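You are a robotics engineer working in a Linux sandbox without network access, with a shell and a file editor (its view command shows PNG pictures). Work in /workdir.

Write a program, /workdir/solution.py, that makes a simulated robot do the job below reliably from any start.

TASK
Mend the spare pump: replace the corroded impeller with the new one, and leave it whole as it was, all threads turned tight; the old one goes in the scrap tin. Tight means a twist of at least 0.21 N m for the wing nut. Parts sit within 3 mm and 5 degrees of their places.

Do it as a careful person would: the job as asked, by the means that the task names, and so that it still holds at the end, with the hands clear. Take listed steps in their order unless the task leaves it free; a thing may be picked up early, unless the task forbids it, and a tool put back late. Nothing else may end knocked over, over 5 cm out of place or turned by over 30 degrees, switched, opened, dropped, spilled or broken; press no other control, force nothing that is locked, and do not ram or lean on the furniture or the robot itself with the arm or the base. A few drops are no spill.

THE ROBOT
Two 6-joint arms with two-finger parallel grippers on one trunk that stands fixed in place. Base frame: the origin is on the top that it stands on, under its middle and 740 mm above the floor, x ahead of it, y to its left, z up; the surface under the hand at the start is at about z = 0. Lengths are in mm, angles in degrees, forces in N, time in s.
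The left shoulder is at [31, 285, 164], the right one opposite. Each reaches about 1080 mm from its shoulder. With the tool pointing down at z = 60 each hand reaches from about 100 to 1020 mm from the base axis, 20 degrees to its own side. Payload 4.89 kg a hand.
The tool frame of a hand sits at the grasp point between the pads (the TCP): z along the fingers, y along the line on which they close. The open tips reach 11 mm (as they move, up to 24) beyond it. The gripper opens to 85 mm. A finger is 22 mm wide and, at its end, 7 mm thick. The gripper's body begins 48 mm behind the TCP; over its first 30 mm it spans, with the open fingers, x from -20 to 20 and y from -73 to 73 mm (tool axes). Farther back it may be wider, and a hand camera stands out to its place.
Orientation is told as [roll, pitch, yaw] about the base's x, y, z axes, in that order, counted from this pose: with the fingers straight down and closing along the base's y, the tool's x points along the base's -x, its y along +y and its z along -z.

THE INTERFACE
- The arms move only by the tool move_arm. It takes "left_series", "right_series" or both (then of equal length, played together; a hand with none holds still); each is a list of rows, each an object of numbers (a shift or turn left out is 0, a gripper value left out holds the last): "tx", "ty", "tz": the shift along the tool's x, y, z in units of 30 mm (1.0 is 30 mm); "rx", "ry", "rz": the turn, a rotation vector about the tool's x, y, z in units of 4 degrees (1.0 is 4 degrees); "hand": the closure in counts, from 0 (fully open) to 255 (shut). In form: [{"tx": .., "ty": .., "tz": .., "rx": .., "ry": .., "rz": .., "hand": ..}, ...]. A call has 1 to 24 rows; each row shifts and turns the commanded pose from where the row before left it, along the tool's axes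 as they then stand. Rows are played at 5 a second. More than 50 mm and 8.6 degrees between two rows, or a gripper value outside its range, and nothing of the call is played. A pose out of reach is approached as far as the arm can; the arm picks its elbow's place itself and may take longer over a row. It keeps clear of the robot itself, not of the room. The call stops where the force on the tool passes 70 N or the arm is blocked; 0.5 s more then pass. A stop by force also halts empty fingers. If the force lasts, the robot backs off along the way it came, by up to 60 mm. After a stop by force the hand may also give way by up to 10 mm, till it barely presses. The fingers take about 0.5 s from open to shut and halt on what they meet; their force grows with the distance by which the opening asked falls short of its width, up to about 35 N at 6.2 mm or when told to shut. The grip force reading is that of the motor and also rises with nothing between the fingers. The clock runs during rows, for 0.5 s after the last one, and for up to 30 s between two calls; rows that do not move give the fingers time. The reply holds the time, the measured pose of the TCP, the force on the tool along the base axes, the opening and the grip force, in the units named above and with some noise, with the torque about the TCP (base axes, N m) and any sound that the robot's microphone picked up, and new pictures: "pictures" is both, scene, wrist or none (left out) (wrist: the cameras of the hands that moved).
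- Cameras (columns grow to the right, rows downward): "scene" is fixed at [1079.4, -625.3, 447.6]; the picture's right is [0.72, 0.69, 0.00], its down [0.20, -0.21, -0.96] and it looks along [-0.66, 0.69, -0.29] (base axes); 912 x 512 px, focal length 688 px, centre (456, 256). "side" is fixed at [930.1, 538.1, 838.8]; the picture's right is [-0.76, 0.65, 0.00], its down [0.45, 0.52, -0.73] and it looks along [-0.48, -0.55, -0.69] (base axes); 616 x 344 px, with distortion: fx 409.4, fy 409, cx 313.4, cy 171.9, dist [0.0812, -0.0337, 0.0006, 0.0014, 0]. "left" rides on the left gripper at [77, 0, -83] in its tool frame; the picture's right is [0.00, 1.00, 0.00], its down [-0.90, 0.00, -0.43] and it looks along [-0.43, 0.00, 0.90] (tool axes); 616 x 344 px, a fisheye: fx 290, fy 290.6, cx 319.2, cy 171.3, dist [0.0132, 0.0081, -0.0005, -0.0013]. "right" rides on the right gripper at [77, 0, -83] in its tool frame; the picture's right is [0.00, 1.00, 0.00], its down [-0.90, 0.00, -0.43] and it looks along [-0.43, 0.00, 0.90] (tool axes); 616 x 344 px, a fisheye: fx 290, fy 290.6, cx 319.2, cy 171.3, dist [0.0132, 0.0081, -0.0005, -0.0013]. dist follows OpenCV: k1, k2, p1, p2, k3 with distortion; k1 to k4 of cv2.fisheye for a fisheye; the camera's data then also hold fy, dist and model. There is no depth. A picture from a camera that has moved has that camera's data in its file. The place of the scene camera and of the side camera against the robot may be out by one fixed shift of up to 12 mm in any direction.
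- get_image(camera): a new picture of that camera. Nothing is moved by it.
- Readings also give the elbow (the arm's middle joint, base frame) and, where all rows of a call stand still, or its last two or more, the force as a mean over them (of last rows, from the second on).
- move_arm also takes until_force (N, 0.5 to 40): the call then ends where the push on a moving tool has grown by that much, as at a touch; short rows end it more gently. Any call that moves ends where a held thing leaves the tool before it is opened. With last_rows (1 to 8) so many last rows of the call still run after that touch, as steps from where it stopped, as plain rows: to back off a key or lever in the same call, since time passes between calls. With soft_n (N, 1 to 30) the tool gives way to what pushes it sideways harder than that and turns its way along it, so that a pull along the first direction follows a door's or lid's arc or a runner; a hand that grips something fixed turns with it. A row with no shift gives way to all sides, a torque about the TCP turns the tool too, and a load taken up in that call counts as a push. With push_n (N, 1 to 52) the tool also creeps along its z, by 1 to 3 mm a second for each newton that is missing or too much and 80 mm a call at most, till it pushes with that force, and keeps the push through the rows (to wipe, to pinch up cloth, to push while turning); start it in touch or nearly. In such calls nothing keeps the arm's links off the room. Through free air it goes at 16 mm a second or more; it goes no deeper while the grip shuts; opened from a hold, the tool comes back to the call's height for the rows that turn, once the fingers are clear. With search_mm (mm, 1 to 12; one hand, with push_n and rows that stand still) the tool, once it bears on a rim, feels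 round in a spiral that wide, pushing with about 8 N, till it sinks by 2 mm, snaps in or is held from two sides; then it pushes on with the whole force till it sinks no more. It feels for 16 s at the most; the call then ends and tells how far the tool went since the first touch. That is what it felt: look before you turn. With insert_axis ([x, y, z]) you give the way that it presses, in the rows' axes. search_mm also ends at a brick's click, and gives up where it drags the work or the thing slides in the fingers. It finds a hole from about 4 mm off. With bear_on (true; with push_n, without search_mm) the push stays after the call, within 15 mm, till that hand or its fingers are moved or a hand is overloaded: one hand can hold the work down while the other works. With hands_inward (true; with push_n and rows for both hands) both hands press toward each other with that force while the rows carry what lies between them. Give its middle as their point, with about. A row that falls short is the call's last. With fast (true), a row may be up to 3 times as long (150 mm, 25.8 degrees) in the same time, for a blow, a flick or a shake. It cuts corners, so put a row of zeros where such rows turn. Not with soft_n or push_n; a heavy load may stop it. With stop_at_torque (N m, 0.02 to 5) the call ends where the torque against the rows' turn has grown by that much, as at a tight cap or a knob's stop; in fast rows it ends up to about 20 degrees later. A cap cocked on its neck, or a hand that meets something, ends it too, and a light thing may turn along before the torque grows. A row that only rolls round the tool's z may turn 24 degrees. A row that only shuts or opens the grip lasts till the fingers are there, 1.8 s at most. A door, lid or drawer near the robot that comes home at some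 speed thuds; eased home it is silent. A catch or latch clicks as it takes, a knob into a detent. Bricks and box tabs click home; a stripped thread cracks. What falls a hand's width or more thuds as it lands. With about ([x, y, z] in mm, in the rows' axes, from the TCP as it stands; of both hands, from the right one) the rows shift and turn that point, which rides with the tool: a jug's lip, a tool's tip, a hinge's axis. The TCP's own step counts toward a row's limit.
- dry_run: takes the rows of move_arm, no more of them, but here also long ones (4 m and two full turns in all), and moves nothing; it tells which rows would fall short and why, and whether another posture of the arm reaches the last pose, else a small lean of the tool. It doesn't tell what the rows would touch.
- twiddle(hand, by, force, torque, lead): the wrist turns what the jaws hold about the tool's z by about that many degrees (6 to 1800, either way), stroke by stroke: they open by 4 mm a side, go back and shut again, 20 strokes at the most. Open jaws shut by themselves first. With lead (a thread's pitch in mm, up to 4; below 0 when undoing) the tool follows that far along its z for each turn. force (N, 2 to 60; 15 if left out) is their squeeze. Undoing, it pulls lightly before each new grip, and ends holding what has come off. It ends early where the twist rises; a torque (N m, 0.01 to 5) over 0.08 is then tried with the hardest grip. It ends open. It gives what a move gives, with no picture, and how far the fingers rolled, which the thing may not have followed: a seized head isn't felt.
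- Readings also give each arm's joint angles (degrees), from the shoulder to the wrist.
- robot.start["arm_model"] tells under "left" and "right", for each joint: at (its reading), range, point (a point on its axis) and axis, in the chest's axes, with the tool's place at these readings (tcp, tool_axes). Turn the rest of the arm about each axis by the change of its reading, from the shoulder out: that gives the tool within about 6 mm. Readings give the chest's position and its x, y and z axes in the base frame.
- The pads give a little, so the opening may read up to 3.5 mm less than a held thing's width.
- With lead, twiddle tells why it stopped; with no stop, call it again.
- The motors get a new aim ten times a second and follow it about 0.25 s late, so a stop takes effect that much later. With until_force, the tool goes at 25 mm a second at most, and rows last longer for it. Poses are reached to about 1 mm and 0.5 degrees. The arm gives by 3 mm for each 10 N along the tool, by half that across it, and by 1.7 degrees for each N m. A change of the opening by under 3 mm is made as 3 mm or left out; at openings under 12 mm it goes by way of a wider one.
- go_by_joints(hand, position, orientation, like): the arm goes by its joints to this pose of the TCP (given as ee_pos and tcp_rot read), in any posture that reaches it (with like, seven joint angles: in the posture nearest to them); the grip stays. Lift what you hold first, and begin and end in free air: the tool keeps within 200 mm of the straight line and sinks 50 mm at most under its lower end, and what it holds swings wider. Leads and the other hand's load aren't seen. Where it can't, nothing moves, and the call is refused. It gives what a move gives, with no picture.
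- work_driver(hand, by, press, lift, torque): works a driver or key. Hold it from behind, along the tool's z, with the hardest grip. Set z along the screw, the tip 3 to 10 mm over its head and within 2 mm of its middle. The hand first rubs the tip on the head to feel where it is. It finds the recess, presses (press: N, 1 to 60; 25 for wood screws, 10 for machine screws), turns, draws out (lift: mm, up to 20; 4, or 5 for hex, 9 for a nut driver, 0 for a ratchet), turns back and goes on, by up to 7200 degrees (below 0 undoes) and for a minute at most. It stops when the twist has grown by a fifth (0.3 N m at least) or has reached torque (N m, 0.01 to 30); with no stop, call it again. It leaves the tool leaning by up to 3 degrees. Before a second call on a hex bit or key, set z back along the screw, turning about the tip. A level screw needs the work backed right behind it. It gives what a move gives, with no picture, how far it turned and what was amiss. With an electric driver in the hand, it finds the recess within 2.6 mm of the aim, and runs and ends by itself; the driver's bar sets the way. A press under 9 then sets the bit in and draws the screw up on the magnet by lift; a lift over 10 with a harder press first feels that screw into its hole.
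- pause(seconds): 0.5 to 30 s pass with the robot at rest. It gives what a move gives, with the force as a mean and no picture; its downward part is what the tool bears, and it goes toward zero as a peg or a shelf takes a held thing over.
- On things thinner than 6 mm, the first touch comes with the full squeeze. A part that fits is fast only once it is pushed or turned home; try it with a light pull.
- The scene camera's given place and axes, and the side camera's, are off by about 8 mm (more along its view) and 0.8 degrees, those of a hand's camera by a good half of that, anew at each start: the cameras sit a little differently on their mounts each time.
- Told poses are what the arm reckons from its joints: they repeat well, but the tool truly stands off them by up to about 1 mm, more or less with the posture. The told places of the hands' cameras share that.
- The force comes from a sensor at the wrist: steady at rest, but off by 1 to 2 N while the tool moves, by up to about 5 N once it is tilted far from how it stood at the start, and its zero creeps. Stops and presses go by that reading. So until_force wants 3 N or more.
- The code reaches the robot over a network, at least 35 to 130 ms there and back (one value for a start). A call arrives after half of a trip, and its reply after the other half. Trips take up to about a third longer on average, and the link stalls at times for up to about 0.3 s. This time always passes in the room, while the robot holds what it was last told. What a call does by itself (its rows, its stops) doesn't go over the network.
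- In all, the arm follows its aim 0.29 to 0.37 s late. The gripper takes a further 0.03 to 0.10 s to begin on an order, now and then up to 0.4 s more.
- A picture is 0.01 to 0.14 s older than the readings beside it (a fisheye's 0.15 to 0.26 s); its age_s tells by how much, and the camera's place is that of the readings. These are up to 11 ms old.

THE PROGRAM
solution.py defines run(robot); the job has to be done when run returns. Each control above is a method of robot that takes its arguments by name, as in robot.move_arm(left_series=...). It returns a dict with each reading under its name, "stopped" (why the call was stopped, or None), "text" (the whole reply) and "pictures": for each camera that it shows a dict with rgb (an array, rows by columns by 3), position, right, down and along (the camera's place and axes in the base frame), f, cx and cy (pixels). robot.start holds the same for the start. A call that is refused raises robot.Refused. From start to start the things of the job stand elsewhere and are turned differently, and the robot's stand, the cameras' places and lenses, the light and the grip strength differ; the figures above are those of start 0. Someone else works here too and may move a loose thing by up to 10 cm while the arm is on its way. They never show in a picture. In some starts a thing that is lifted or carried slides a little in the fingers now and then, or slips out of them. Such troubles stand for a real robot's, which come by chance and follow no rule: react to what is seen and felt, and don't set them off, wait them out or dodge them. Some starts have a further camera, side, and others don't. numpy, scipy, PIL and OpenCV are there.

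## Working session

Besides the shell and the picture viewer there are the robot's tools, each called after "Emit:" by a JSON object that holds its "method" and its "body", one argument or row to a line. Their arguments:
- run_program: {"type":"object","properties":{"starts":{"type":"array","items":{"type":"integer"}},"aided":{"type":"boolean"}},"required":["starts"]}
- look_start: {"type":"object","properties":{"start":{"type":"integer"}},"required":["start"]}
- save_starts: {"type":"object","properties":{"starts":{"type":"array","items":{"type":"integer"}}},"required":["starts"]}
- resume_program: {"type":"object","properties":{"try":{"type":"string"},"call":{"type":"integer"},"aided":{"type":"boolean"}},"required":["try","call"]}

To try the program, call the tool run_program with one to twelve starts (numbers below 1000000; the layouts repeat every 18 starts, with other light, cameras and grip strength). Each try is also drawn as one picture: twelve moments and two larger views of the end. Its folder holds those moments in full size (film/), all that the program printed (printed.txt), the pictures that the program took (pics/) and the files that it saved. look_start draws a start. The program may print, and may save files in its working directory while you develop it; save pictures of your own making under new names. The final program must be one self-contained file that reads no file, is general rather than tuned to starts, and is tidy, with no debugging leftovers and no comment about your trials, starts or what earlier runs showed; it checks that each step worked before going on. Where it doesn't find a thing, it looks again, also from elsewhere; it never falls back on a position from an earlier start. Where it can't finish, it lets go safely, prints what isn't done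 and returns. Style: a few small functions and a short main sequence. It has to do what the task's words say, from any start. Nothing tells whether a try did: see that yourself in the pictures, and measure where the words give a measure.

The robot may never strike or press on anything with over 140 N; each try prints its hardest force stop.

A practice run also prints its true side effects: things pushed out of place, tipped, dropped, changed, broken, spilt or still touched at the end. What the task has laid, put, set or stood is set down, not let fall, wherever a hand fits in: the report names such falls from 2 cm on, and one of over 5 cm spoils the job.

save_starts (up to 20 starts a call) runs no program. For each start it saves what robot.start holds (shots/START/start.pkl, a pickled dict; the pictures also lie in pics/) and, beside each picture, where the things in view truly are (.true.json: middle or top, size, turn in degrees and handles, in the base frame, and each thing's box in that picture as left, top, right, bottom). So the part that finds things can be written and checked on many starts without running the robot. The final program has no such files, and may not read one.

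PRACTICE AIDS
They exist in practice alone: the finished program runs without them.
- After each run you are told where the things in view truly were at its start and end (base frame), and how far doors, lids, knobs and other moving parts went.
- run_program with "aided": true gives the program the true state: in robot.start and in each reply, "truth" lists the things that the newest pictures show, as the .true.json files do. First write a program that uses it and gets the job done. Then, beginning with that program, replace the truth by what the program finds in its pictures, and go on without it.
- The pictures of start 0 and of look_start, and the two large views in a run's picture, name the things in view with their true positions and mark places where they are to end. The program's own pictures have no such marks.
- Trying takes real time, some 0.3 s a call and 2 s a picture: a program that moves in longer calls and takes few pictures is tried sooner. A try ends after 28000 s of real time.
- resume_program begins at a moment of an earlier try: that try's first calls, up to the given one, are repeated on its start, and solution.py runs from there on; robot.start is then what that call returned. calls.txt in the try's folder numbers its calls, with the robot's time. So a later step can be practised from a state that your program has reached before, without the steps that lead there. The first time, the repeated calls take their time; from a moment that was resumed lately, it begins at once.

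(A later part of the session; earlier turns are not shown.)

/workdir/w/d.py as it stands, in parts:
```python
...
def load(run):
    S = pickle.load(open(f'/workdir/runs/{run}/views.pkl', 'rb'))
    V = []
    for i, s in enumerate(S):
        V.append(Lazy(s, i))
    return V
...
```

```bash
cd /workdir/w; sed -n 800,1200p main.py; cat foot.py; cat ed.py
```

```text
    arm.go(0)
    part.held = inv(arm.pose) @ part.pose
    part.held[1, 3] -= apply(part.held, part.shape.middle)[1]
    if abs(arm.width - width) > 4.5:
        arm.let_go(opening)
        raise Mishap(f"the jaws did not close on the {part.name}")
    part.misses = 0
    arm.part = part
    arm.go(aim_of(pose_of(arm.aim) @ frame(z=12), arm.aim[5]), step=4)
    arm.go(aim_of(pose_of(arm.aim) @ frame(z=24), arm.aim[5]), step=12)


def free_place(bench, arm, part):
    """A place on the board with room for the part and the hand.

    Places for which the upper arm stays back are preferred, as the leaflet stands in front of it.
    """
    def radius(thing):
        return max(thing.shape.radius, 24)

    grid = lattice(np.arange(-140, 141, 5), np.arange(-150, 151, 5), [0]).reshape(-1, 3)
    places = apply(bench.board.pose, grid)[:, :2]
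    stretch = norm(places - arm.base, axis=1)
    advance = arm.side * OFFSET * np.sin(np.radians([arm.heading(place) for place in places])) + stretch / 4
    spare = [(np.array([140, 150]) - abs(grid[:, :2])).min(1) - 20 - radius(part) / 2.5,
             stretch - 300, norm(places, axis=1) - 250, norm(places - bench.pump.pose[:2, 3], axis=1) - 180,
             *[norm(places - other.pose[:2, 3], axis=1) - radius(other) - radius(part) - 8
               for other in bench.others(part)]]
    return places[np.argmax(15 * np.minimum(np.min(spare, axis=0), 40 * part.rough) - advance)]


def lower(bench, arm, place, level, pitch=0):
    """Lowers the held part onto a level at a place. Tells whether it got there."""
    def pose(yaw):
        turn = frame(pitch=pitch, yaw=yaw)
        x, y, _ = apply(turn @ part.held, part.shape.middle)
        low = min(part.shape.lowest(turn @ part.held), apply(turn, hand_points(arm.width))[:, 2].min())
        return frame(place[0] - x, place[1] - y, level - low) @ turn

    part = arm.part
    poses = [pose(arm.aim[5] + turn) for turn in sorted(range(-180, 180, 15), key=abs)]
    poses.sort(key=lambda way: strain(arm, way) if pitch else 0)
    goal = next((arm.aim_at(way) for way in poses if is_clear(bench, arm, part, way, arm.width + 20, level - 1)), None)
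    if goal is None:
        raise GiveUp(f"there is no room to set the {part.name} down")
    travel(bench, arm, shifted(goal, 38))
    arm.go(shifted(goal, -12), step=4, until_force=3)
    return arm.aim[2] < goal[2] + 7


def lay(bench, arm, part):
    """Stands the held part on the board."""
    if not lower(bench, arm, free_place(bench, arm, part), BOARD_TOP):
        for other in bench.others(part):
            if other is not bench.old and not bench.is_home(other):
                locate(bench, arm, other, 90)
        lower(bench, arm, free_place(bench, arm, part), BOARD_TOP)
    arm.let_go()
    check(bench, arm, part, (*part.pose[:2, 3], BOARD_TOP))
    if tilt_of(part.pose) > 10:
        raise Mishap(f"the {part.name} does not stand upright")


def stand_up(bench, arm, part):
    """Sets a roughly held part on the board as nearly upright as the grip allows."""
    lower(bench, arm, free_place(bench, arm, part), BOARD_TOP, righting(part, part.held)[1])
    arm.let_go()


def scrap(bench, arm, part):
    """Lays the held part in the tin."""
    locate(bench, arm, bench.tin, 150)
    lower(bench, arm, bench.tin.pose[:2, 3], 4)
    arm.let_go()
    check(bench, arm, part, (*part.pose[:2, 3], 4))
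    if not bench.in_tin(part.pose):
        raise Mishap(f"the {part.name} is not in the tin")


# Working on the pump

def has_slid(view, arm, part):
    """Whether the part no longer sits in the fingers as it was taken; a large part shows well enough to be measured."""
    believed, large = arm.pose @ part.held, part.shape.size > 40
    poses = spun(believed, range(-24, 25, 8) if part.shape is NUT else [0])
    score, pose = match([view], part.shape, poses, (8, 0, 5 * large), (3, 0.5, 3 * large, 0, 0, 8), arm.aim[5])
    if score < (FAIR if large else FAIR / 2) or norm(pose[:3, 3] - believed[:3, 3]) > 3:
        return True
    if large:
        part.held = inv(arm.pose) @ pose
    return False


def over_home(bench, arm, part, roll=0.0):
    """Brings the held part over its place on the pump and gives the hand's aim at that place."""
    def goal():
        turns = (0, 180) if part is bench.cover else range(0, 360, 5)
        poses = [pose @ inv(part.held) for pose in spun(bench.pump.pose @ part.home, turns)]
        fair = WRIST if part is bench.cover else 3
        return arm.aim_at(next(pose for pose in poses if abs(wrap(arm.roll_for(pose) - roll)) < fair), roll)

    travel(bench, arm, shifted(goal(), 165 - part.home[2, 3]))
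    view = arm.look()
    if has_slid(view, arm, part):
        refit(bench, arm, part, "slid in the fingers")
    if not sight([arm.past_load(view)], bench.pump, turn=0):
        hunt(bench, arm, bench.pump)
        travel(bench, arm, shifted(goal(), 165 - part.home[2, 3]))
    return goal()


def offers(arm, goal, clear):
    """Lowers the held part till it touches, first at the goal and then round it; yields how far it is short."""
    for radius, angle in [(0, 0)] + [(r, np.radians(a + 20 * r)) for r in (1.3, 2.4) for a in range(0, 360, 60)]:
        aim = goal + (radius * np.cos(angle), radius * np.sin(angle), 0, 0, 0, 0)
        arm.go(shifted(aim, clear))
        arm.go(shifted(aim, -2), step=2.5, until_force=4)
        yield arm.measured()[2] - goal[2]
        arm.go(np.r_[arm.aim[:2], goal[2] + clear, arm.aim[3:]], step=8)


def confirm(bench, arm, part):
    """Lets go of a fitted part and sees that it sits in its place."""
    arm.let_go(part.opening)
    check(bench, arm, part, (bench.pump.pose @ part.home)[:3, 3])
    if not bench.is_home(part):
        raise Mishap(f"the {part.name} does not sit in its place")


def refit(bench, arm, part, why):
    lay(bench, arm, part)
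    raise Mishap(f"the {part.name} {why}")


def seat(bench, arm, part):
    """Lowers the held impeller or cover into its place."""
    goal = over_home(bench, arm, part)
    if not any(short < 2.5 for short in offers(arm, goal, 152 - part.home[2, 3])):
        refit(bench, arm, part, "won't go down")
    confirm(bench, arm, part)


def press_on(bench, arm, part):
    """Pushes the held retainer onto the shaft till it snaps home."""
    on_shaft = any(short < 6 for short in offers(arm, over_home(bench, arm, part), 17))
    for _ in range(16):
        if not on_shaft or arm.push > 30 or "snap" in arm.reply["text"]:
            break
        arm.go(shifted(arm.aim, -1.2))
    if "snap" not in arm.reply["text"]:
        refit(bench, arm, part, "won't snap on")
    arm.go(np.r_[arm.aim[:2], arm.measured()[2], arm.aim[3:]])
    confirm(bench, arm, part)


def thread_holds(arm, rest):
    """Whether a light pull on the held nut meets the thread."""
    for _ in range(5):
        if arm.push - rest > -3.5:
            arm.go(shifted(arm.aim, 1.5))
    return arm.push - rest <= -3.5


def unscrew(bench, arm, nut):
    """Turns the nut off in half turns; after each a light pull tells whether the thread still holds."""
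    spin = min(nut.spins, key=lambda s: abs(wrap(arm.roll_for(nut.pose @ frame(yaw=s)) + 90)))
    roll = wrap(arm.roll_for(nut.pose @ frame(yaw=spin)) + 90) - 90
    spin += np.clip(roll, -WRIST, WRIST - 180) - roll
    approach(bench, arm, nut, frame(z=nut.height, yaw=spin), nut.opening, -90)
    start, rest = arm.aim, arm.push
    for stroke in range(24):
        start = shifted(start, PITCH / 2 * (stroke > 0))
        arm.go(start, 0, shifted(start, turn=180), shifted(start, 4, 180))
        if abs(arm.width - nut.width) > 4:
            break
        if not thread_holds(arm, rest):
            nut.held, nut.threaded, arm.part = frame(z=-nut.height), False, nut
            return
        arm.go(shifted(start, PITCH / 2, 180), nut.opening, shifted(start, PITCH / 2))
    arm.let_go(nut.opening)
    raise GiveUp("a wing nut does not come off")


def snug(arm, rest):
    """Turns on in small steps and tells whether the twist rose to tight."""
    for _ in range(16):
        if arm.read("ft_torque")[2] - rest > TIGHT or arm.aim[5] - arm.heading(arm.aim) < 5 - WRIST:
            break
        arm.go(shifted(arm.aim, turn=-5))
    return arm.read("ft_torque")[2] - rest > TIGHT


def screw_on(bench, arm, nut):
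    """Starts the held nut on its stud and turns it down tight."""
    goal = over_home(bench, arm, nut, 90)
    push, twist = arm.push, arm.read("ft_torque")[2]
    for _ in offers(arm, goal, 14):
        start = arm.aim
        arm.go(shifted(start, -1), shifted(start, -1, -180))
        if thread_holds(arm, push):
            break
    else:
        refit(bench, arm, nut, "won't catch the thread")
    nut.threaded, arm.part = True, None
    for _ in range(24):
        if arm.aim[5] < goal[5] - 170:
            back = np.r_[goal[:5], arm.aim[5] + 180]
            arm.go(nut.opening, shifted(back, turn=-180), back, 0)
        if arm.go(np.r_[goal[:5], goal[5] - 180], stop_at_torque=0.25) and snug(arm, twist):
            nut.held, arm.part = frame(z=-nut.height), nut
            return confirm(bench, arm, nut)
    arm.let_go(nut.opening)
    raise GiveUp("a wing nut does not get tight")


# The job

def move(bench, arm, part, put):
    """Takes a part and puts it somewhere; after a mishap it is sought and taken anew."""
    for attempt in range(12):
        try:
            (hunt if attempt else locate)(bench, arm, part)
            if put is scrap and bench.in_tin(part.pose):
                return
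            (unscrew if part.threaded else pick)(bench, arm, part)
            if put is scrap or not part.rough:
                return put(bench, arm, part)
            stand_up(bench, arm, part)
        except Mishap as mishap:
            print(f"Again: {mishap}.")
    raise GiveUp(f"the {part.name} keeps getting away")


def take_off(bench, arm, part, remains, put=lay):
    locate(bench, arm, bench.pump)
    bench.pump.shape, part.pose = remains, bench.pump.pose @ part.home
    move(bench, arm, part, put)


def survey(bench, left, right):
    views = find_pump(bench, (left, right))
    find_standing(bench, right, views[right] + calibrate(bench, right), bench.tin)
    right.park()
    seen = views[left] + calibrate(bench, left)
    find_standing(bench, left, seen, bench.new, BOARD_TOP)
    find_board(bench, left, seen)
    for part in (*bench.nuts, bench.old):
        part.pose = bench.pump.pose @ part.home


def open_pump(bench, left, _):
    for nut in bench.nuts:
        take_off(bench, left, nut, PUMP_COVERED)
    take_off(bench, left, bench.cover, PUMP_OPEN)
    take_off(bench, left, bench.retainer, PUMP_OPEN)


def scrap_old_impeller(bench, left, right):
    left.park()
    take_off(bench, right, bench.old, PUMP_OPEN, scrap)
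    right.park()


def fit_new_impeller(bench, left, _):
    move(bench, left, bench.new, seat)
    move(bench, left, bench.retainer, press_on)


def close_pump(bench, left, _):
    move(bench, left, bench.cover, seat)
    bench.pump.shape = PUMP_COVERED
    for nut in bench.nuts:
        move(bench, left, nut, screw_on)


def stand_clear(bench, arm):
    """Sets down whatever is still in the hand and parks it."""
    try:
        if arm.part is bench.old:
            lower(bench, arm, bench.tin.pose[:2, 3], 4)
        elif arm.part:
            lower(bench, arm, free_place(bench, arm, arm.part), BOARD_TOP)
        if arm.part:
            arm.let_go()
        arm.park()
    except (Mishap, GiveUp, arm.robot.Refused) as trouble:
        print(f"The {arm.name} hand may not be clear: {trouble}.")


def run(robot):
    bench, left, right = Bench(), Arm(robot, "left"), Arm(robot, "right")
    steps = [survey, open_pump, scrap_old_impeller, fit_new_impeller, close_pump]
    try:
        while steps:
            steps[0](bench, left, right)
            steps.pop(0)
        print("The pump is mended.")
    except (Mishap, GiveUp, robot.Refused) as trouble:
        print(f"Stopped: {trouble}. Not done: {', '.join(step.__name__.replace('_', ' ') for step in steps)}.")
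    for arm in (right, left):
        stand_clear(bench, arm)


# ---- development footer
import pickle as _pk, time as _tm, traceback as _tb
_LOG, _SHOTS, _G = open('log.txt', 'w', buffering=1), [], {'n': 0}
def _log(*a): print(*a, file=_LOG)
def _f(v, k=1): return ' '.join(f'{x:.{k}f}' for x in np.ravel(v))
def _P(p): return f'[{_f(p[:3,3])} y{yaw_of(p):.1f} t{tilt_of(p):.1f}]'
_names = {id(v): k for k, v in list(globals().items()) if isinstance(v, Shape)}
_DROP = {}
def _stage(kw):
    n = 'left' if 'left_series' in kw else 'right'
    arm = next(a for a in _G['arms'] if a.name == n); rows = kw[n + '_series']
    if not arm.part or arm.part.threaded or not _DROP: _G['due'] = None; return False
    rng = _G.setdefault('rng', np.random.default_rng(int(abs(arm.robot.start['left_ee_pos'][0]) * 1000) + _DROP.get('seed', 0)))
    if _G.get('due') is None:
        done = _G.setdefault('drops', {})
        p = next((v for key, v in _DROP.items() if key in arm.part.name), 0)
        go = rng.random() < p and done.get(arm.part.name, 0) < _DROP.get('most', 2) and not arm.part.rough
        _G['due'] = int(rng.integers(3, 15)) if go else 10 ** 6
        _G['edge'] = go and rng.random() < _DROP.get('edge', 0) and rng.uniform(*{20: (50, 70), 17: (30, 60), 60: (35, 70), 80: (30, 80)}[arm.part.shape.size])
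    if _G['edge']:
        if len(kw) > 1: return False
        pose, c = pose_of(arm.aim), _G['bench'].pump.pose[:2, 3]; r0 = norm(pose[:2, 3] - c); prev = pose[:2, 3].copy()
        for k, r in enumerate(rows):
            g = lambda *n: np.array([r.get(x, 0) for x in n]) * (-1, 1, -1)
            step = frame(*g('tx', 'ty', 'tz') * 30); step[:3, :3] = Rotation.from_rotvec(g('rx', 'ry', 'rz') * 4, degrees=True).as_matrix()
            ra, rb = norm(pose[:2, 3] - c), norm((pose @ step)[:2, 3] - c)
            if (ra - _G['edge']) * (rb - _G['edge']) < 0 and abs(ra - rb) > 8 and k < 18:
                fr = (_G['edge'] - ra) / (rb - ra)
                kw[n + '_series'] = rows[:k] + [{x: v * fr for x, v in r.items()}, {'tx': 0}, {'hand': 255 * (1 - min(arm.width + 20, 85) / 85)}, {'tx': 0}, {'tx': 0}, {'hand': 255}]
                _G['drops'][arm.part.name] = _G['drops'].get(arm.part.name, 0) + 1; _G['due'] = None
                _log('!! STAGED edge', arm.part.name); return True
            pose = pose @ step
        return False
    if len(kw) > 1 or _G['due'] >= len(rows):
        _G['due'] -= len(rows); return False
    k = max(_G['due'], 0); rows = [dict(r) for r in rows[:k + 4]]; rows += [{'tx': 0}] * (k + 4 - len(rows)); rows = [dict(r) for r in rows]
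    rows[k]['hand'] = 255 * (1 - min(arm.width + 16, 85) / 85); rows[k + 2]['hand'] = 255
    kw[n + '_series'] = rows[:24]; _G['drops'][arm.part.name] = _G['drops'].get(arm.part.name, 0) + 1; _G['due'] = None
    _log('!! STAGED', arm.part.name); return True
class _Robot:
    def __init__(s, r): s.r, s.start, s.Refused = r, r.start, r.Refused
    def __getattr__(s, k):
        def call(**kw):
            cutoff = k == 'move_arm' and _stage(kw)
            _G['n'] += 1; r = getattr(s.r, k)(**kw); _G['last'] = r
            if cutoff: r['stopped'] = 'STAGED: the held thing left the tool'
            if k == 'move_arm':
                n = 'left' if 'left_series' in kw else 'right'
                extra = [l for l in r['text'].split('\n') if 'heard' in l]
                _log(f"#{_G['n']} {r['time_s']:.0f}s {n[0]} {len(kw[n+'_series'])} p {_f(r[n+'_ee_pos'])} r {_f(r[n+'_tcp_rot'])} F {_f(r[n+'_contact_force'])} T {r[n+'_ft_torque'][2]} w {r[n+'_gripper_width']}", 'STOP ' + str(r['stopped'])[:70] if r['stopped'] else '', *extra)
            if k == 'dry_run': _log('dry', r['text'][:150])
            return r
        return call
_look = Arm.look
def _look2(self):
    v = _look(self); v.hand = self.pose; v.no = len(_SHOTS); T = _G['last'].get('truth')
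    _SHOTS.append(dict(pic=v.picture, hand=v.hand, width=self.width, mount=self.mount, cam=self.name, truth=T, call=_G['n']))
    _log(f"#{_G['n']} LOOK {v.no} {_f(v.hand[:3,3])}", ' | '.join(f"{t['name'].split()[-1]} {_f(t['centre'],0)} y{t['yaw']:.0f} t{t.get('tilt',0):.0f}" for t in T or [] if 'centre' in t and not t['name'].endswith(('board', 'leaflet')) and norm(np.array(t['centre'][:2]) - v.hand[:2, 3]) < (110 if not _G.get('hunt') else 400)))
    return v
Arm.look = _look2
_match = match
def match(views, shape, *a, **k):
    t = _tm.time(); s, p = _match(views, shape, *a, **k)
    _log(f"   match {_names[id(shape)]} {[v.no for v in views]} q {s:.2f} {_P(p)} {_tm.time()-t:.1f}s"); return s, p
_tumbled = tumbled
def tumbled(views, shape, point):
    t = _tm.time(); p = _tumbled(views, shape, point)
    _log(f"   tumbled {_f(point,0)} -> {_P(p)} q {quality(views, shape, p):.2f} e {evidence(views, shape, p):.1f} {_tm.time()-t:.0f}s"); return p
def _wrap(name):
    fn = globals()[name]
    def w(*a, **k):
        _log(f">> {name}", *[x.name for x in a if isinstance(x, (Thing, Arm))])
        if isinstance(a[0], Bench): _G['bench'] = a[0]
        if name == 'hunt': _G['hunt'] = True; _G.setdefault('hunts', []).append(dict(first=len(_SHOTS), name=a[2].name, no=([a[0].pump, a[0].board, a[0].tin] + a[0].parts).index(a[2]), state=_pk.dumps(_state(a[0]))))
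        if name in ('move', 'hunt', 'pick'): _pk.dump(_state(a[0]), open(f"state{_G['n']}.pkl", 'wb'))
        try: return fn(*a, **k)
        except Exception as e: _log(f"<< {name} {type(e).__name__}: {e}"); raise
        finally:
            if name == 'hunt': _G['hunt'] = False; _G['hunts'][-1].update(end=len(_SHOTS), pose=a[2].pose); _log('   hunted', _P(a[2].pose))
            if name == 'calibrate': _log('   mount', _f(a[1].mount, 2), _P(a[0].pump.pose))
            if name == 'pick' and a[2].held is not None: _log('   held', _P(a[2].held))
    w.__name__ = name; globals()[name] = w
def _state(b):
    return dict(things=[(_names[id(t.shape)], {k: v for k, v in vars(t).items() if k != 'shape'}) for t in [b.pump, b.board, b.tin] + b.parts],
                arms=[dict(aim=a.aim, mount=a.mount, start_heading=a.start_heading, part=b.parts.index(a.part) if a.part else None) for a in _G['arms']])
for _n in 'stand_up calibrate hunt pick lay scrap move seat press_on unscrew screw_on confirm has_slid lower'.split(): _wrap(_n)
_init = Arm.__init__
def _init2(self, *a): _init(self, *a); _G.setdefault('arms', []).append(self)
Arm.__init__ = _init2
_run = run
def run(robot):
    try: (globals().get('_trial') or _run)(_Robot(robot))
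    except Exception: _log(_tb.format_exc()); print(_tb.format_exc()[-600:])
    finally:
        import resource; _log('maxrss', resource.getrusage(0).ru_maxrss // 1024, 'cpu', _tm.process_time())
        _pk.dump(_SHOTS, open('views.pkl', 'wb')); _pk.dump(_G.get('hunts', []), open('hunts.pkl', 'wb'))
s=open('/workdir/w/main.py').read()
def rep(a,b,n=1):
    global s
    assert s.count(a)==n,(a,s.count(a))
    s=s.replace(a,b)
def cut(a,b,new):
    global s
    assert s.count(a)==1,(a,s.count(a))
    i=s.index(a); j=s.index(b,i); s=s[:i]+new+s[j:]
def done(extra=''):
    open('/workdir/w/main.py','w').write(s)
    open('/workdir/solution.py','w').write(s+open('/workdir/w/foot.py').read()+extra+'\n')
    compile(s,'main','exec')
```

```bash
cd /workdir/w; cat st.py; ls ../runs | tail -30; ls ../runs/026_start10; head -30 ../runs/026_start10/log.txt | cut -c1-200; cat d.py | head -30
```

```text
import sys,re,glob,collections,numpy as np
Q=collections.defaultdict(list)
for fn in [f for p in sys.argv[1:] for f in sorted(glob.glob(f'/workdir/runs/{p}/log.txt'))]:
    ctx=''; hunt=False; k=0
    for l in open(fn):
        if l.startswith('>>'): ctx=l.split()[1]; k=0
        m=re.match(r'\s+match (\w+) \[([\d, ]+)\] q ([\d.]+)',l)
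        if m:
            n=len(m[2].split(','))
            Q[(m[1],ctx,'1' if n==1 else 'n')].append((float(m[3]),fn.split('/')[3].split('start')[1]+':'+m[2].split(',')[0]))
for k,v in sorted(Q.items()):
    v.sort(); a=np.array([x[0] for x in v])
    print(f'{k[0]:13}{k[1]:10}{k[2]} n={len(a):3} med {np.median(a):.2f} max {a.max():.2f} low',' '.join(f'{x:.2f}({w})' for x,w in v[:4]))
021_start16
021_start17
021_start4
022_start0
023_start120
023_start121
023_start122
023_start123
024_start0
024_start3
024_start4
024_start5
024_start6
024_start7
024_start8
024_start9
025_start0
025_start4
025_start5
025_start7
025_start8
025_start9
026_start10
026_start12
026_start14
026_start16
026_start17
026_start5
026_start7
026_start8
calls.txt
film
film.png
hunts.pkl
log.txt
pics
printed.txt
solution.py
state11.pkl
views.pkl
#1 2s l 9 p 305.4 231.2 580.0 r 0.1 0.0 -11.9 F 0.9 0.7 0.7 T -0.01 w 85.1 
#2 5s r 7 p 339.3 -284.9 579.8 r 0.0 -0.2 -0.1 F 0.2 -0.3 0.0 T 0.01 w 85.1 
#3 6s l 1 p 305.8 231.0 579.8 r 0.1 0.2 -11.9 F 1.2 1.0 0.3 T -0.01 w 85.1 
#5 LOOK 0 305.8 231.0 579.8 
#6 8s r 1 p 339.7 -284.9 579.7 r 0.0 0.0 0.0 F 0.2 -0.1 -0.1 T 0.01 w 85.1 
#8 LOOK 1 339.7 -284.9 579.7 
   match PUMP_WHOLE [0] q 1.07 [520.8 -47.2 0.0 y114.5 t0.0] 2.1s
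>> calibrate right
#9 14s r 13 p 520.5 -47.6 330.1 r -0.2 0.1 26.0 F 0.2 0.1 0.1 T 0.04 w 85.1 
#11 LOOK 2 520.7 -47.4 330.0 motor 522 -44 71 y115 t0 | cover 522 -44 138 y115 t0 | nut 497 11 139 y115 t0 | nut 547 -98 139 y115 t0
   match PUMP_WHOLE [2] q 0.68 [520.0 -55.4 0.0 y114.6 t0.0] 5.1s
   match PUMP_WHOLE [2] q 0.32 [316.1 61.4 0.0 y155.6 t0.0] 5.5s
   match PUMP_WHOLE [2] q 0.21 [738.4 103.0 0.0 y31.9 t0.0] 2.2s
>> hunt right pump
<< hunt TypeError: 'NoneType' object is not subscriptable
   hunted [520.8 -47.2 0.0 y114.5 t0.0]
<< calibrate TypeError: 'NoneType' object is not subscriptable
   mount 0.00 0.00 0.00 0.00 0.00 0.00 [520.8 -47.2 0.0 y114.5 t0.0]
Traceback (most recent call last):
  File "solution.py", line 1194, in run
    try: (globals().get('_trial') or _run)(_Robot(robot))
         ~~~~~~~~~~~~~~~~~~~~~~~~~~~~~~~~~^^^^^^^^^^^^^^^
  File "solution.py", line 1094, in run
    steps[0](bench, left, right)
    ~~~~~~~~^^^^^^^^^^^^^^^^^^^^
  File "solution.py", line 1041, in survey
    find_standing(bench, right, views[right] + calibrate(bench, right), bench.tin)
                                               ~~~~~~~~~^^^^^^^^^^^^^^
  File "solution.py", line 1178, in w
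    try: return fn(*a, **k)
import sys, pickle, numpy as np, cv2
sys.path.insert(0, '/workdir/w')
import main as M
from main import *
def load(run):
    S = pickle.load(open(f'/workdir/runs/{run}/views.pkl', 'rb'))
    V = []
    for i, s in enumerate(S):
        V.append(Lazy(s, i))
    return V
class Lazy:
    def __init__(s, d, no): s.d, s.no, s._v = d, no, None
    def __getattr__(s, k):
        if s._v is None: s._v = View(s.d['pic'], s.d['hand'], s.d['width'], s.d['mount'])
        return getattr(s._v, k)
def tru(v, name):
    return [t for t in v.d['truth'] or [] if t['name'] == name]
def overlay(v, items=(), scale=1):
    im = cv2.resize(v.d['pic']['rgb'], None, fx=scale, fy=scale, interpolation=cv2.INTER_CUBIC)[..., ::-1].copy()
    for (shape, pose), col in zip(items, [(0,255,0),(255,0,255),(255,255,0),(0,255,255),(255,0,0)]*5):
        for p in v.edges(shape, pose)[1]:
            cv2.circle(im, tuple(int(round(c)) for c in (p + .5) * scale - .5), 1 if scale > 1 else 0, col, -1)
    cv2.putText(im, str(v.no), (4, 16), 0, 0.6, (0, 0, 255), 2)
    return im
def sheet(ims, cols, out='/workdir/w/s.png'):
    h, w = max(i.shape[0] for i in ims), max(i.shape[1] for i in ims)
    ims = [np.pad(i if i.ndim == 3 else np.dstack([i] * 3), ((0, h - i.shape[0]), (0, w - i.shape[1]), (0, 0))) for i in ims]
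    ims += [np.zeros_like(ims[0])] * (-len(ims) % cols)
    cv2.imwrite(out, np.vstack([np.hstack(ims[i:i + cols]) for i in range(0, len(ims), cols)]))
def zoom(v, point, items=(), half=50, scale=3):
```

```bash
cd /workdir/w; python3 st.py '02[3-6]_*' | tail -40
```

```text
BOARD        calibrate n n= 25 med 1.22 max 1.29 low 0.96(8:0) 0.98(8:0) 0.99(8:0) 1.12(14:0)
COVER        confirm   1 n= 14 med 0.98 max 1.03 low 0.90(123:56) 0.90(3:64) 0.94(6:129) 0.95(17:91)
COVER        has_slid  1 n= 15 med 1.05 max 1.10 low 0.94(7:77) 1.00(12:90) 1.01(123:55) 1.01(17:90)
COVER        lower     1 n= 20 med 1.15 max 1.18 low 0.99(7:109) 1.05(6:39) 1.05(8:29) 1.07(0:54)
COVER        move      1 n= 33 med 1.05 max 1.19 low 0.95(121:22) 0.95(3:22) 0.96(12:22) 0.99(0:52)
COVER        pick      1 n= 47 med 1.01 max 1.19 low 0.78(12:45) 0.90(8:32) 0.93(123:23) 0.93(3:23)
NEW_IMPELLER calibrate n n= 25 med 1.22 max 1.30 low 0.96(0:0) 0.99(0:0) 1.02(17:0) 1.11(3:0)
NEW_IMPELLER confirm   1 n= 14 med 0.89 max 1.02 low 0.76(8:77) 0.79(0:85) 0.80(3:56) 0.84(123:41)
NEW_IMPELLER has_slid  1 n= 15 med 0.92 max 1.01 low 0.33(7:106) 0.87(0:84) 0.89(17:50) 0.90(6:120)
NEW_IMPELLER lower     1 n=  1 med 1.26 max 1.26 low 1.26(7:111)
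NEW_IMPELLER move      1 n= 14 med 1.23 max 1.27 low 0.18(4:49) 0.18(7:58) 0.21(123:34) 0.95(17:48)
NEW_IMPELLER pick      1 n= 23 med 1.14 max 1.23 low 0.69(6:109) 0.71(6:114) 0.86(17:49) 0.89(12:72)
NUT          confirm   1 n= 26 med 1.06 max 1.22 low 0.85(3:72) 0.86(123:64) 0.91(123:60) 0.96(0:101)
NUT          has_slid  1 n= 28 med 0.95 max 1.07 low 0.64(8:130) 0.68(8:146) 0.80(3:71) 0.83(123:63)
NUT          lower     1 n= 47 med 1.12 max 1.27 low 0.49(8:131) 0.93(9:16) 0.95(7:107) 0.97(7:108)
NUT          move      1 n= 78 med 1.11 max 1.23 low 0.36(12:96) 0.88(0:18) 0.91(0:18) 0.92(123:18)
NUT          pick      1 n= 70 med 1.04 max 1.28 low 0.34(17:28) 0.68(8:140) 0.70(12:151) 0.70(8:145)
NUT          unscrew   1 n= 50 med 1.13 max 1.25 low 0.93(17:19) 0.94(17:15) 0.94(3:15) 0.98(120:19)
OLD_IMPELLER lower     1 n= 14 med 1.19 max 1.24 low 0.40(3:43) 0.40(6:98) 1.12(0:81) 1.13(122:33)
OLD_IMPELLER move      1 n= 14 med 1.09 max 1.14 low 0.41(5:45) 1.01(8:60) 1.05(6:50) 1.06(122:30)
OLD_IMPELLER pick      1 n= 32 med 0.91 max 1.16 low 0.52(6:76) 0.62(6:71) 0.62(6:91) 0.63(6:66)
PUMP_COVERED has_slid  1 n= 28 med 1.12 max 1.29 low 0.91(3:71) 0.98(0:100) 1.01(123:63) 1.02(122:59)
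PUMP_COVERED lower     1 n= 44 med 1.18 max 1.28 low 1.03(3:17) 1.11(17:17) 1.12(123:17) 1.14(3:21)
PUMP_OPEN    has_slid  1 n= 43 med 1.11 max 1.20 low 0.82(7:64) 0.83(7:117) 0.85(7:121) 0.85(7:68)
PUMP_OPEN    lower     1 n= 32 med 1.17 max 1.24 low 0.89(5:44) 1.09(122:29) 1.10(0:77) 1.10(3:25)
PUMP_WHOLE             1 n= 26 med 1.06 max 1.16 low 0.86(120:0) 0.92(122:0) 0.94(123:0) 0.94(3:0)
PUMP_WHOLE   calibrate 1 n=278 med 1.11 max 1.23 low 0.21(10:2) 0.32(10:2) 0.68(10:2) 0.73(6:7)
RETAINER     confirm   1 n= 14 med 0.91 max 0.95 low 0.85(122:48) 0.85(123:45) 0.87(3:60) 0.88(12:87)
RETAINER     has_slid  1 n= 15 med 0.65 max 0.73 low 0.49(123:44) 0.51(8:80) 0.52(17:64) 0.60(0:88)
RETAINER     lower     1 n= 16 med 1.03 max 1.10 low 0.92(17:42) 0.97(121:28) 0.97(7:110) 1.01(123:28)
RETAINER     move      1 n= 32 med 0.98 max 1.08 low 0.22(12:80) 0.85(0:56) 0.87(12:48) 0.87(17:40)
RETAINER     pick      1 n= 76 med 0.96 max 1.11 low 0.10(8:42) 0.12(7:37) 0.47(7:70) 0.48(7:88)
TIN          calibrate n n= 25 med 1.10 max 1.26 low 0.92(14:1) 0.96(4:1) 1.00(5:1) 1.02(8:1)
TIN          scrap     1 n= 14 med 1.25 max 1.39 low 1.11(7:97) 1.13(3:42) 1.15(6:97) 1.19(0:80)
```

```bash
cd /workdir/w; cat lg.sh sm.sh; bash sm.sh 026 2>&1 | cut -c1-220 | head -80
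```

```text
#!/bin/bash
# lg.sh run pattern nth count
awk -v p="$2" -v k="$3" '$0 ~ p {n++} n>=k' /workdir/runs/$1/log.txt | sed 's/STOP stopped in row/STOP/; s/(left hand): the//; s/(right hand): the//; s/force on the tool changed.*/F/' | cut -c1-${5:-150} | head -$4
#!/bin/bash
for f in /workdir/runs/$1*/log.txt; do echo "== $(basename $(dirname $f)) $(grep -c 'STOP.*force on the tool changed' $f) touches"; grep -E "^<<|^>> hunt|thud|left the tool|Traceback|Error" $f | cut -c1-200 | head -${2:-12}; done
== 026_start10 0 touches
>> hunt right pump
<< hunt TypeError: 'NoneType' object is not subscriptable
<< calibrate TypeError: 'NoneType' object is not subscriptable
Traceback (most recent call last):
TypeError: 'NoneType' object is not subscriptable
== 026_start12 26 touches
#152 344s l 8 p 524.1 -36.6 206.3 r -0.3 0.0 -8.9 F 0.6 0.0 -0.7 T 0.03 w 0.0 STOP STAGED: the held thing left the tool
<< lower Mishap: the cover slipped out
>> hunt left cover
>> hunt left cover
#260 668s l 7 p 513.1 -64.6 197.5 r -0.2 0.1 -34.9 F 0.8 0.3 -0.6 T 0.01 w 0.0 STOP STAGED: the held thing left the tool
<< lower Mishap: the shaft retainer slipped out
>> hunt left shaft retainer
>> hunt left shaft retainer
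#351 847s l 19 p 520.4 -38.0 201.5 r 0.1 0.2 -32.4 F 0.1 -0.2 0.1 T 0.01 w 0.0 STOP STAGED: the held thing left the tool heard: thud
<< seat Mishap: the new impeller slipped out
>> hunt left new impeller
>> hunt left new impeller
== 026_start14 1 touches
#133 304s l 7 p 592.4 -39.1 196.0 r 0.1 0.0 137.1 F -0.4 -0.3 -0.1 T 0.0 w 0.0 STOP STAGED: the held thing left the tool
<< lower Mishap: the wing nut slipped out
>> hunt left wing nut
<< pick Mishap: the jaws did not close on the wing nut
>> hunt left wing nut
#174 424s l 1 p 588.4 -22.1 188.1 r -0.2 0.3 -65.8 F -0.5 -1.0 -0.4 T 0.0 w 49.6  heard: thud, thud
<< pick Mishap: the jaws did not close on the wing nut
>> hunt left wing nut
<< hunt GiveUp: the wing nut is lost
<< move GiveUp: the wing nut is lost
== 026_start16 4 touches
#132 302s l 10 p 437.3 11.0 196.5 r 0.1 0.1 82.7 F -0.5 -0.6 1.3 T -0.01 w 0.0 STOP STAGED: the held thing left the tool
<< lower Mishap: the wing nut slipped out
>> hunt left wing nut
#164 401s l 1 p 428.3 56.5 32.6 r 0.1 -27.3 -30.0 F -0.8 -0.8 1.9 T 0.06 w 0.0 STOP stopped in row 1 (left hand): the held thing left the tool; the comman
<< pick Mishap: the jaws did not close on the wing nut
>> hunt left wing nut
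<< pick Mishap: the fingers met something over the wing nut
>> hunt left wing nut
<< pick Mishap: the fingers met something over the wing nut
>> hunt left wing nut
<< pick Mishap: the jaws did not close on the wing nut
>> hunt left wing nut
== 026_start17 15 touches
#131 306s l 9 p 364.7 22.1 196.2 r 0.0 0.2 102.4 F 0.2 -0.1 0.8 T -0.01 w 0.0 STOP STAGED: the held thing left the tool heard: thud
<< lower Mishap: the wing nut slipped out
>> hunt left wing nut
>> hunt left wing nut
<< pick Mishap: the fingers met something over the shaft retainer
>> hunt left shaft retainer
<< pick Mishap: the fingers met something over the shaft retainer
>> hunt left shaft retainer
#362 743s l 14 p 396.3 72.9 205.8 r -0.2 0.1 13.1 F -1.0 0.4 0.4 T -0.01 w 0.0 STOP STAGED: the held thing left the tool
<< seat Mishap: the cover slipped out
>> hunt left cover
>> hunt left cover
== 026_start5 12 touches
#172 358s l 7 p 405.7 54.5 198.2 r -0.1 0.0 -29.7 F -0.8 -1.0 -0.1 T 0.0 w 0.0 STOP STAGED: the held thing left the tool
<< lower Mishap: the shaft retainer slipped out
>> hunt left shaft retainer
<< pick Mishap: the fingers met something over the shaft retainer
>> hunt left shaft retainer
>> hunt left shaft retainer
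>> hunt right corroded impeller
#276 569s r 10 p 406.1 -23.0 201.5 r 0.0 -0.2 32.0 F -0.8 0.5 -0.2 T 0.03 w 0.0 STOP STAGED: the held thing left the tool
<< scrap Mishap: the corroded impeller slipped out
>> hunt right corroded impeller
#366 710s l 14 p 427.6 54.5 205.8 r 0.0 -0.1 -11.2 F 0.2 -0.1 -0.7 T -0.01 w 0.0 STOP STAGED: the held thing left the tool
<< seat Mishap: the cover slipped out
== 026_start7 12 touches
#172 363s l 8 p 479.1 37.3 197.8 r 0.0 0.1 -39.3 F 0.2 -1.1 0.1 T 0.01 w 0.0 STOP STAGED: the held thing left the tool heard: thud
<< lower Mishap: the shaft retainer slipped out
>> hunt left shaft retainer
>> hunt left shaft retainer
>> hunt left shaft retainer
#281 592s r 8 p 480.2 -54.6 201.5 r 0.0 0.1 29.0 F -0.3 1.1 -1.0 T -0.01 w 0.0 STOP STAGED: the held thing left the tool
<< scrap Mishap: the corroded impeller slipped out
>> hunt right corroded impeller
>> hunt left new impeller
#383 773s l 14 p 484.9 46.0 205.9 r 0.1 -0.2 -9.3 F 0.2 -0.1 0.5 T 0.0 w 0.0 STOP STAGED: the held thing left the tool
```

```bash
cd /workdir/w; cat tg5.py; cat pk.py; cat z2.py; python3 pk.py 026_start16 | cut -c1-200 | tail -40
```

```text
from ev import *
import pickle
class R:
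    start=pickle.load(open('/workdir/shots/0/start.pkl','rb'))
    def dry_run(s,**k): return {'text':'ok'}
arm=Arm(R(),'left')
h=next(hunts('025_start9')); b=h['bench']; b.pump.shape=PUMP_COVERED; b.new.pose=None
rng=np.random.default_rng(0)
def one(k):
    rng=np.random.default_rng(k); part=[h['thing'],h['thing'],b.retainer,b.retainer][k%4]
    while True:
        a,r=rng.uniform(0,6.28),rng.uniform(61,85); xy=r*np.cos(a),r*np.sin(a)
        lie=(0,0) if k%2==0 else (90,23) if part.shape is NUT else (90,0)
        p=frame(*xy,0,roll=lie[0],yaw=rng.uniform(0,360))@frame(*-part.shape.middle,yaw=lie[1]); p=frame(z=8.2-part.shape.lowest(p))@p
        pts=apply(p,part.shape.points)
        if max(map(abs,xy))<70 and not any(((pts@pl[:,:3].T+pl[:,3]).max(1)<0).any() for pl in PUMP_COVERED.planes): break
    part.pose=b.pump.pose@p; t=time.time()
    try: g,w,o=choose_grip(b,arm,part); s=f'tilt {tilt_of(part.pose@g):.0f} phi {tilt_of(g):.0f} w {w} {o}'
    except GiveUp: s='NONE'
    part.pose=None
    return f'{part.name} {f(xy,0)} r{r:.0f} t{lie[0]} axis-az {np.degrees(np.arctan2(p[1,2],p[0,2])-a)%360:.0f} {s} {time.time()-t:.0f}s'
with Pool(2) as p:
    for l in p.imap(one,range(40)): print(l,flush=True)
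import sys,re
for run in sys.argv[1:]:
    L=open(f'/workdir/runs/{run}/log.txt').read().split('\n'); print('==',run); last=''
    for i,l in enumerate(L):
        if l.startswith('   hunted'): last=l
        if l.startswith('>> pick') and last:
            print(l,last); last=''
            for m in L[i+1:i+40]:
                if m.startswith('>>'): break
                if m.startswith(('#','<<')) and 'LOOK' not in m: print('    ',re.sub(r'STOP stopped in row (\d+) \(\w+ hand\): the',r'STOP\1',m)[:135])
from hs import *
ims=[]; half=int(sys.argv[1])
for a in sys.argv[2:]:
    run,first=a.split(':'); h=next(h for h in hunts(run) if h['first']==int(first))
    b=h['bench']
    ims+=[zoom(v,h['truth']['centre'],[(b.pump.shape,b.pump.pose)] if 0 else (),half,max(1,150//half)) for v in h['V'][:4]]
sheet(ims,4)
     #184 464s l 1 p 445.1 51.2 50.6 r 0.4 -0.6 -63.3 F -0.2 -0.9 1.6 T 0.0 w 49.2 
     #185 465s l 1 p 444.9 51.6 81.6 r 0.4 -0.7 -63.3 F -0.9 -0.3 0.5 T 0.0 w 49.2 
     << pick Mishap: the fingers met something over the wing nut
>> pick left wing nut    hunted [451.9 37.8 8.5 y4.8 t88.5]
     #199 524s l 20 p 445.4 50.4 56.9 r 0.5 1.4 -64.9 F -0.2 -1.0 1.4 T 0.02 w 49.2 
     #202 526s l 1 p 446.7 49.0 51.6 r 0.5 0.9 -65.9 F 0.0 0.1 8.0 T 0.04 w 49.2 
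     #203 527s l 5 p 446.9 49.4 51.6 r 0.7 1.0 -65.9 F -1.0 0.9 3.2 T -0.01 w 49.2 STOP3 force on the tool changed by as much
     #204 528s l 1 p 446.5 49.9 52.0 r 0.7 1.3 -65.9 F 0.0 -1.4 1.4 T 0.01 w 49.2 
     #205 529s l 1 p 446.5 48.7 83.0 r 0.7 1.3 -65.9 F -0.6 -0.5 1.2 T -0.01 w 49.2 
     << pick Mishap: the fingers met something over the wing nut
>> pick left wing nut    hunted [451.7 37.5 8.5 y-0.4 t87.6]
     #220 588s l 20 p 441.1 61.4 60.7 r 0.4 -12.5 -66.0 F -0.2 -0.2 0.9 T 0.02 w 49.2 
     #223 590s l 1 p 441.8 60.3 52.4 r 0.4 -12.5 -65.5 F -0.9 -0.2 1.0 T 0.05 w 49.2 
     #224 591s l 5 p 443.3 55.4 29.1 r 0.4 -12.5 -65.5 F -1.5 -0.7 0.4 T 0.06 w 49.2 
     #225 593s l 1 p 443.5 55.7 30.3 r 0.3 -12.5 -65.2 F -0.5 -0.1 4.4 T -0.01 w 23.3 
     #226 594s l 1 p 443.5 55.8 29.2 r 0.3 -12.5 -65.2 F -0.7 -0.3 0.6 T 0.02 w 49.9 
     #227 595s l 1 p 440.5 62.2 60.3 r 0.4 -12.5 -65.2 F -0.7 -0.9 1.1 T 0.01 w 49.9 
     << pick Mishap: the jaws did not close on the wing nut
>> pick left wing nut    hunted [450.2 35.3 8.4 y6.7 t86.0]
     #242 654s l 21 p 436.2 62.1 60.5 r -0.6 -26.0 -60.6 F -0.9 -0.6 0.5 T 0.06 w 49.9 
     #245 656s l 1 p 436.3 58.9 53.0 r -0.6 -26.0 -57.9 F -0.8 -1.0 0.9 T 0.07 w 49.9 
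     #246 657s l 5 p 441.9 50.0 31.5 r -0.6 -26.0 -58.0 F -1.1 -0.2 0.5 T 0.07 w 49.9 
     #247 658s l 1 p 442.1 50.2 32.7 r -0.3 -26.0 -58.1 F -1.3 0.0 3.4 T 0.02 w 23.3 
     #248 660s l 1 p 441.8 50.3 31.5 r -0.3 -26.0 -58.1 F -0.9 -0.8 0.3 T 0.06 w 49.7 
     #249 661s l 1 p 434.2 62.3 60.3 r -0.3 -26.1 -58.1 F -0.5 -0.3 0.5 T 0.01 w 49.7 
     << pick Mishap: the jaws did not close on the wing nut
>> pick left wing nut    hunted [446.5 34.9 10.0 y4.4 t93.4]
     #264 719s l 21 p 435.1 53.5 60.0 r 0.2 -3.5 -59.1 F 0.1 0.2 1.0 T 0.02 w 49.2 
     #267 722s l 2 p 435.1 53.2 52.5 r 0.2 -3.5 -48.6 F -1.6 0.1 1.9 T -0.06 w 49.2 
     #268 723s l 5 p 435.5 53.1 47.9 r 0.2 -3.6 -48.7 F -0.9 -0.8 2.4 T -0.01 w 49.2 STOP4 force on the tool changed by as much
     #269 724s l 1 p 435.6 52.9 48.0 r 0.2 -3.5 -48.6 F -1.0 -0.2 1.3 T 0.01 w 49.2 
     #270 725s l 1 p 434.0 54.0 79.2 r 0.3 -3.4 -48.6 F -0.3 -0.9 1.1 T 0.02 w 49.2 
     << pick Mishap: the fingers met something over the wing nut
>> pick left wing nut    hunted [449.0 35.8 7.9 y18.1 t93.0]
     #285 783s l 22 p 440.6 49.4 82.4 r -0.2 -2.6 -52.7 F 0.1 1.0 2.0 T 0.0 w 52.1 STOP22 force on the tool passed its limit 
     #287 786s l 2 p 442.9 51.7 68.6 r -1.8 -3.7 -52.2 F -0.5 0.1 1.2 T 0.0 w 49.2 STOP2 force on the tool passed its limit a
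     << pick GiveUp: the left arm can't get to [439.  50.  55.]
     << move GiveUp: the left arm can't get to [439.  50.  55.]
     #289 788s r 2 p 328.3 -264.2 579.8 r -0.1 0.0 4.4 F 0.1 0.0 0.2 T -0.02 w 85.2 
     #290 792s l 16 p 270.4 193.0 579.9 r 0.0 -0.3 -21.6 F -0.3 -0.1 0.9 T 0.01 w 49.2 
```

```bash
cd /workdir/w; grep -n "mount" ../runs/026_start16/log.txt; ls ../runs/026_start16/film; sed -n '280,290p' ../runs/026_start16/calls.txt | cut -c1-200; grep -n -A12 "^#285" ../runs/026_start16/log.txt | cut -c1-220; python3 - <<'E'
import pickle
s=pickle.load(open('/workdir/shots/0/start.pkl','rb'))
import pprint; pprint.pprint(s['arm_model']['left'])
E
```

```text
24:   mount -2.05 3.89 -9.14 0.13 -0.12 0.49 [457.4 -46.4 0.0 y83.3 t0.0]
43:   mount 1.05 0.53 -6.36 0.49 0.05 0.48 [457.8 -46.7 0.0 y83.2 t0.0]
00_0s.png
01_28s.png
02_66s.png
03_95s.png
04_124s.png
05_160s.png
06_216s.png
07_272s.png
08_374s.png
09_487s.png
10_648s.png
11_793s.png
280 742.4 s get_image
281 746.2 s move_arm
282 747.2 s pause
283 747.3 s get_image
284 777.3 s dry_run
285 783.1 s move_arm
286 784.2 s pause
287 785.5 s move_arm
288 786.6 s pause
289 787.7 s move_arm
290 792.5 s move_arm
341:#285 783s l 22 p 440.6 49.4 82.4 r -0.2 -2.6 -52.7 F 0.1 1.0 2.0 T 0.0 w 52.1 STOP stopped in row 22 (left hand): the force on the tool passed its limit 
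342-#287 786s l 2 p 442.9 51.7 68.6 r -1.8 -3.7 -52.2 F -0.5 0.1 1.2 T 0.0 w 49.2 STOP stopped in row 2 (left hand): the force on the tool passed its limit a
343-<< pick GiveUp: the left arm can't get to [439.  50.  55.]
344-   held [4.2 0.0 -29.0 y67.3 t60.0]
345-<< move GiveUp: the left arm can't get to [439.  50.  55.]
346-#289 788s r 2 p 328.3 -264.2 579.8 r -0.1 0.0 4.4 F 0.1 0.0 0.2 T -0.02 w 85.2 
347-#290 792s l 16 p 270.4 193.0 579.9 r 0.0 -0.3 -21.6 F -0.3 -0.1 0.9 T 0.01 w 49.2 
348-maxrss 302 cpu 425.793874769
{'at': [12.27, 2.76, 0.0, 84.21, 86.97, 90.01, 12.25],
 'axis': [[0.0, 0.0, -1.0],
          [0.2125, 0.9772, 0.0],
          [0.0, 0.0, 0.0],
          [0.2125, 0.9772, 0.0],
          [-0.2125, -0.9772, 0.0],
          [0.9772, -0.2125, 0.0],
          [-0.0001, -0.0002, 1.0]],
 'point': [[60.0, 420.0, 0.0],
           [30.7, 285.2, 0.0],
           [30.7, 285.2, 0.0],
           [78.5, 408.8, 424.5],
           [461.0, 325.6, 445.3],
           [434.0, 201.5, 445.3],
           [531.7, 180.3, 345.3]],
 'range': [[-170.0, 170.0],
           [-95.0, 112.0],
           [0.0, 0.0],
           [2.0, 164.0],
           [-66.0, 273.0],
           [-170.0, 170.0],
           [-175.0, 175.0]],
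 'slides': [False, False, False, False, False, False, False],
 'tcp': [531.8, 180.3, 203.2],
 'tool_axes': [[-1.0, 0.0003, -0.0001],
               [0.0003, 1.0, 0.0002],
               [0.0001, 0.0002, -1.0]]}
```

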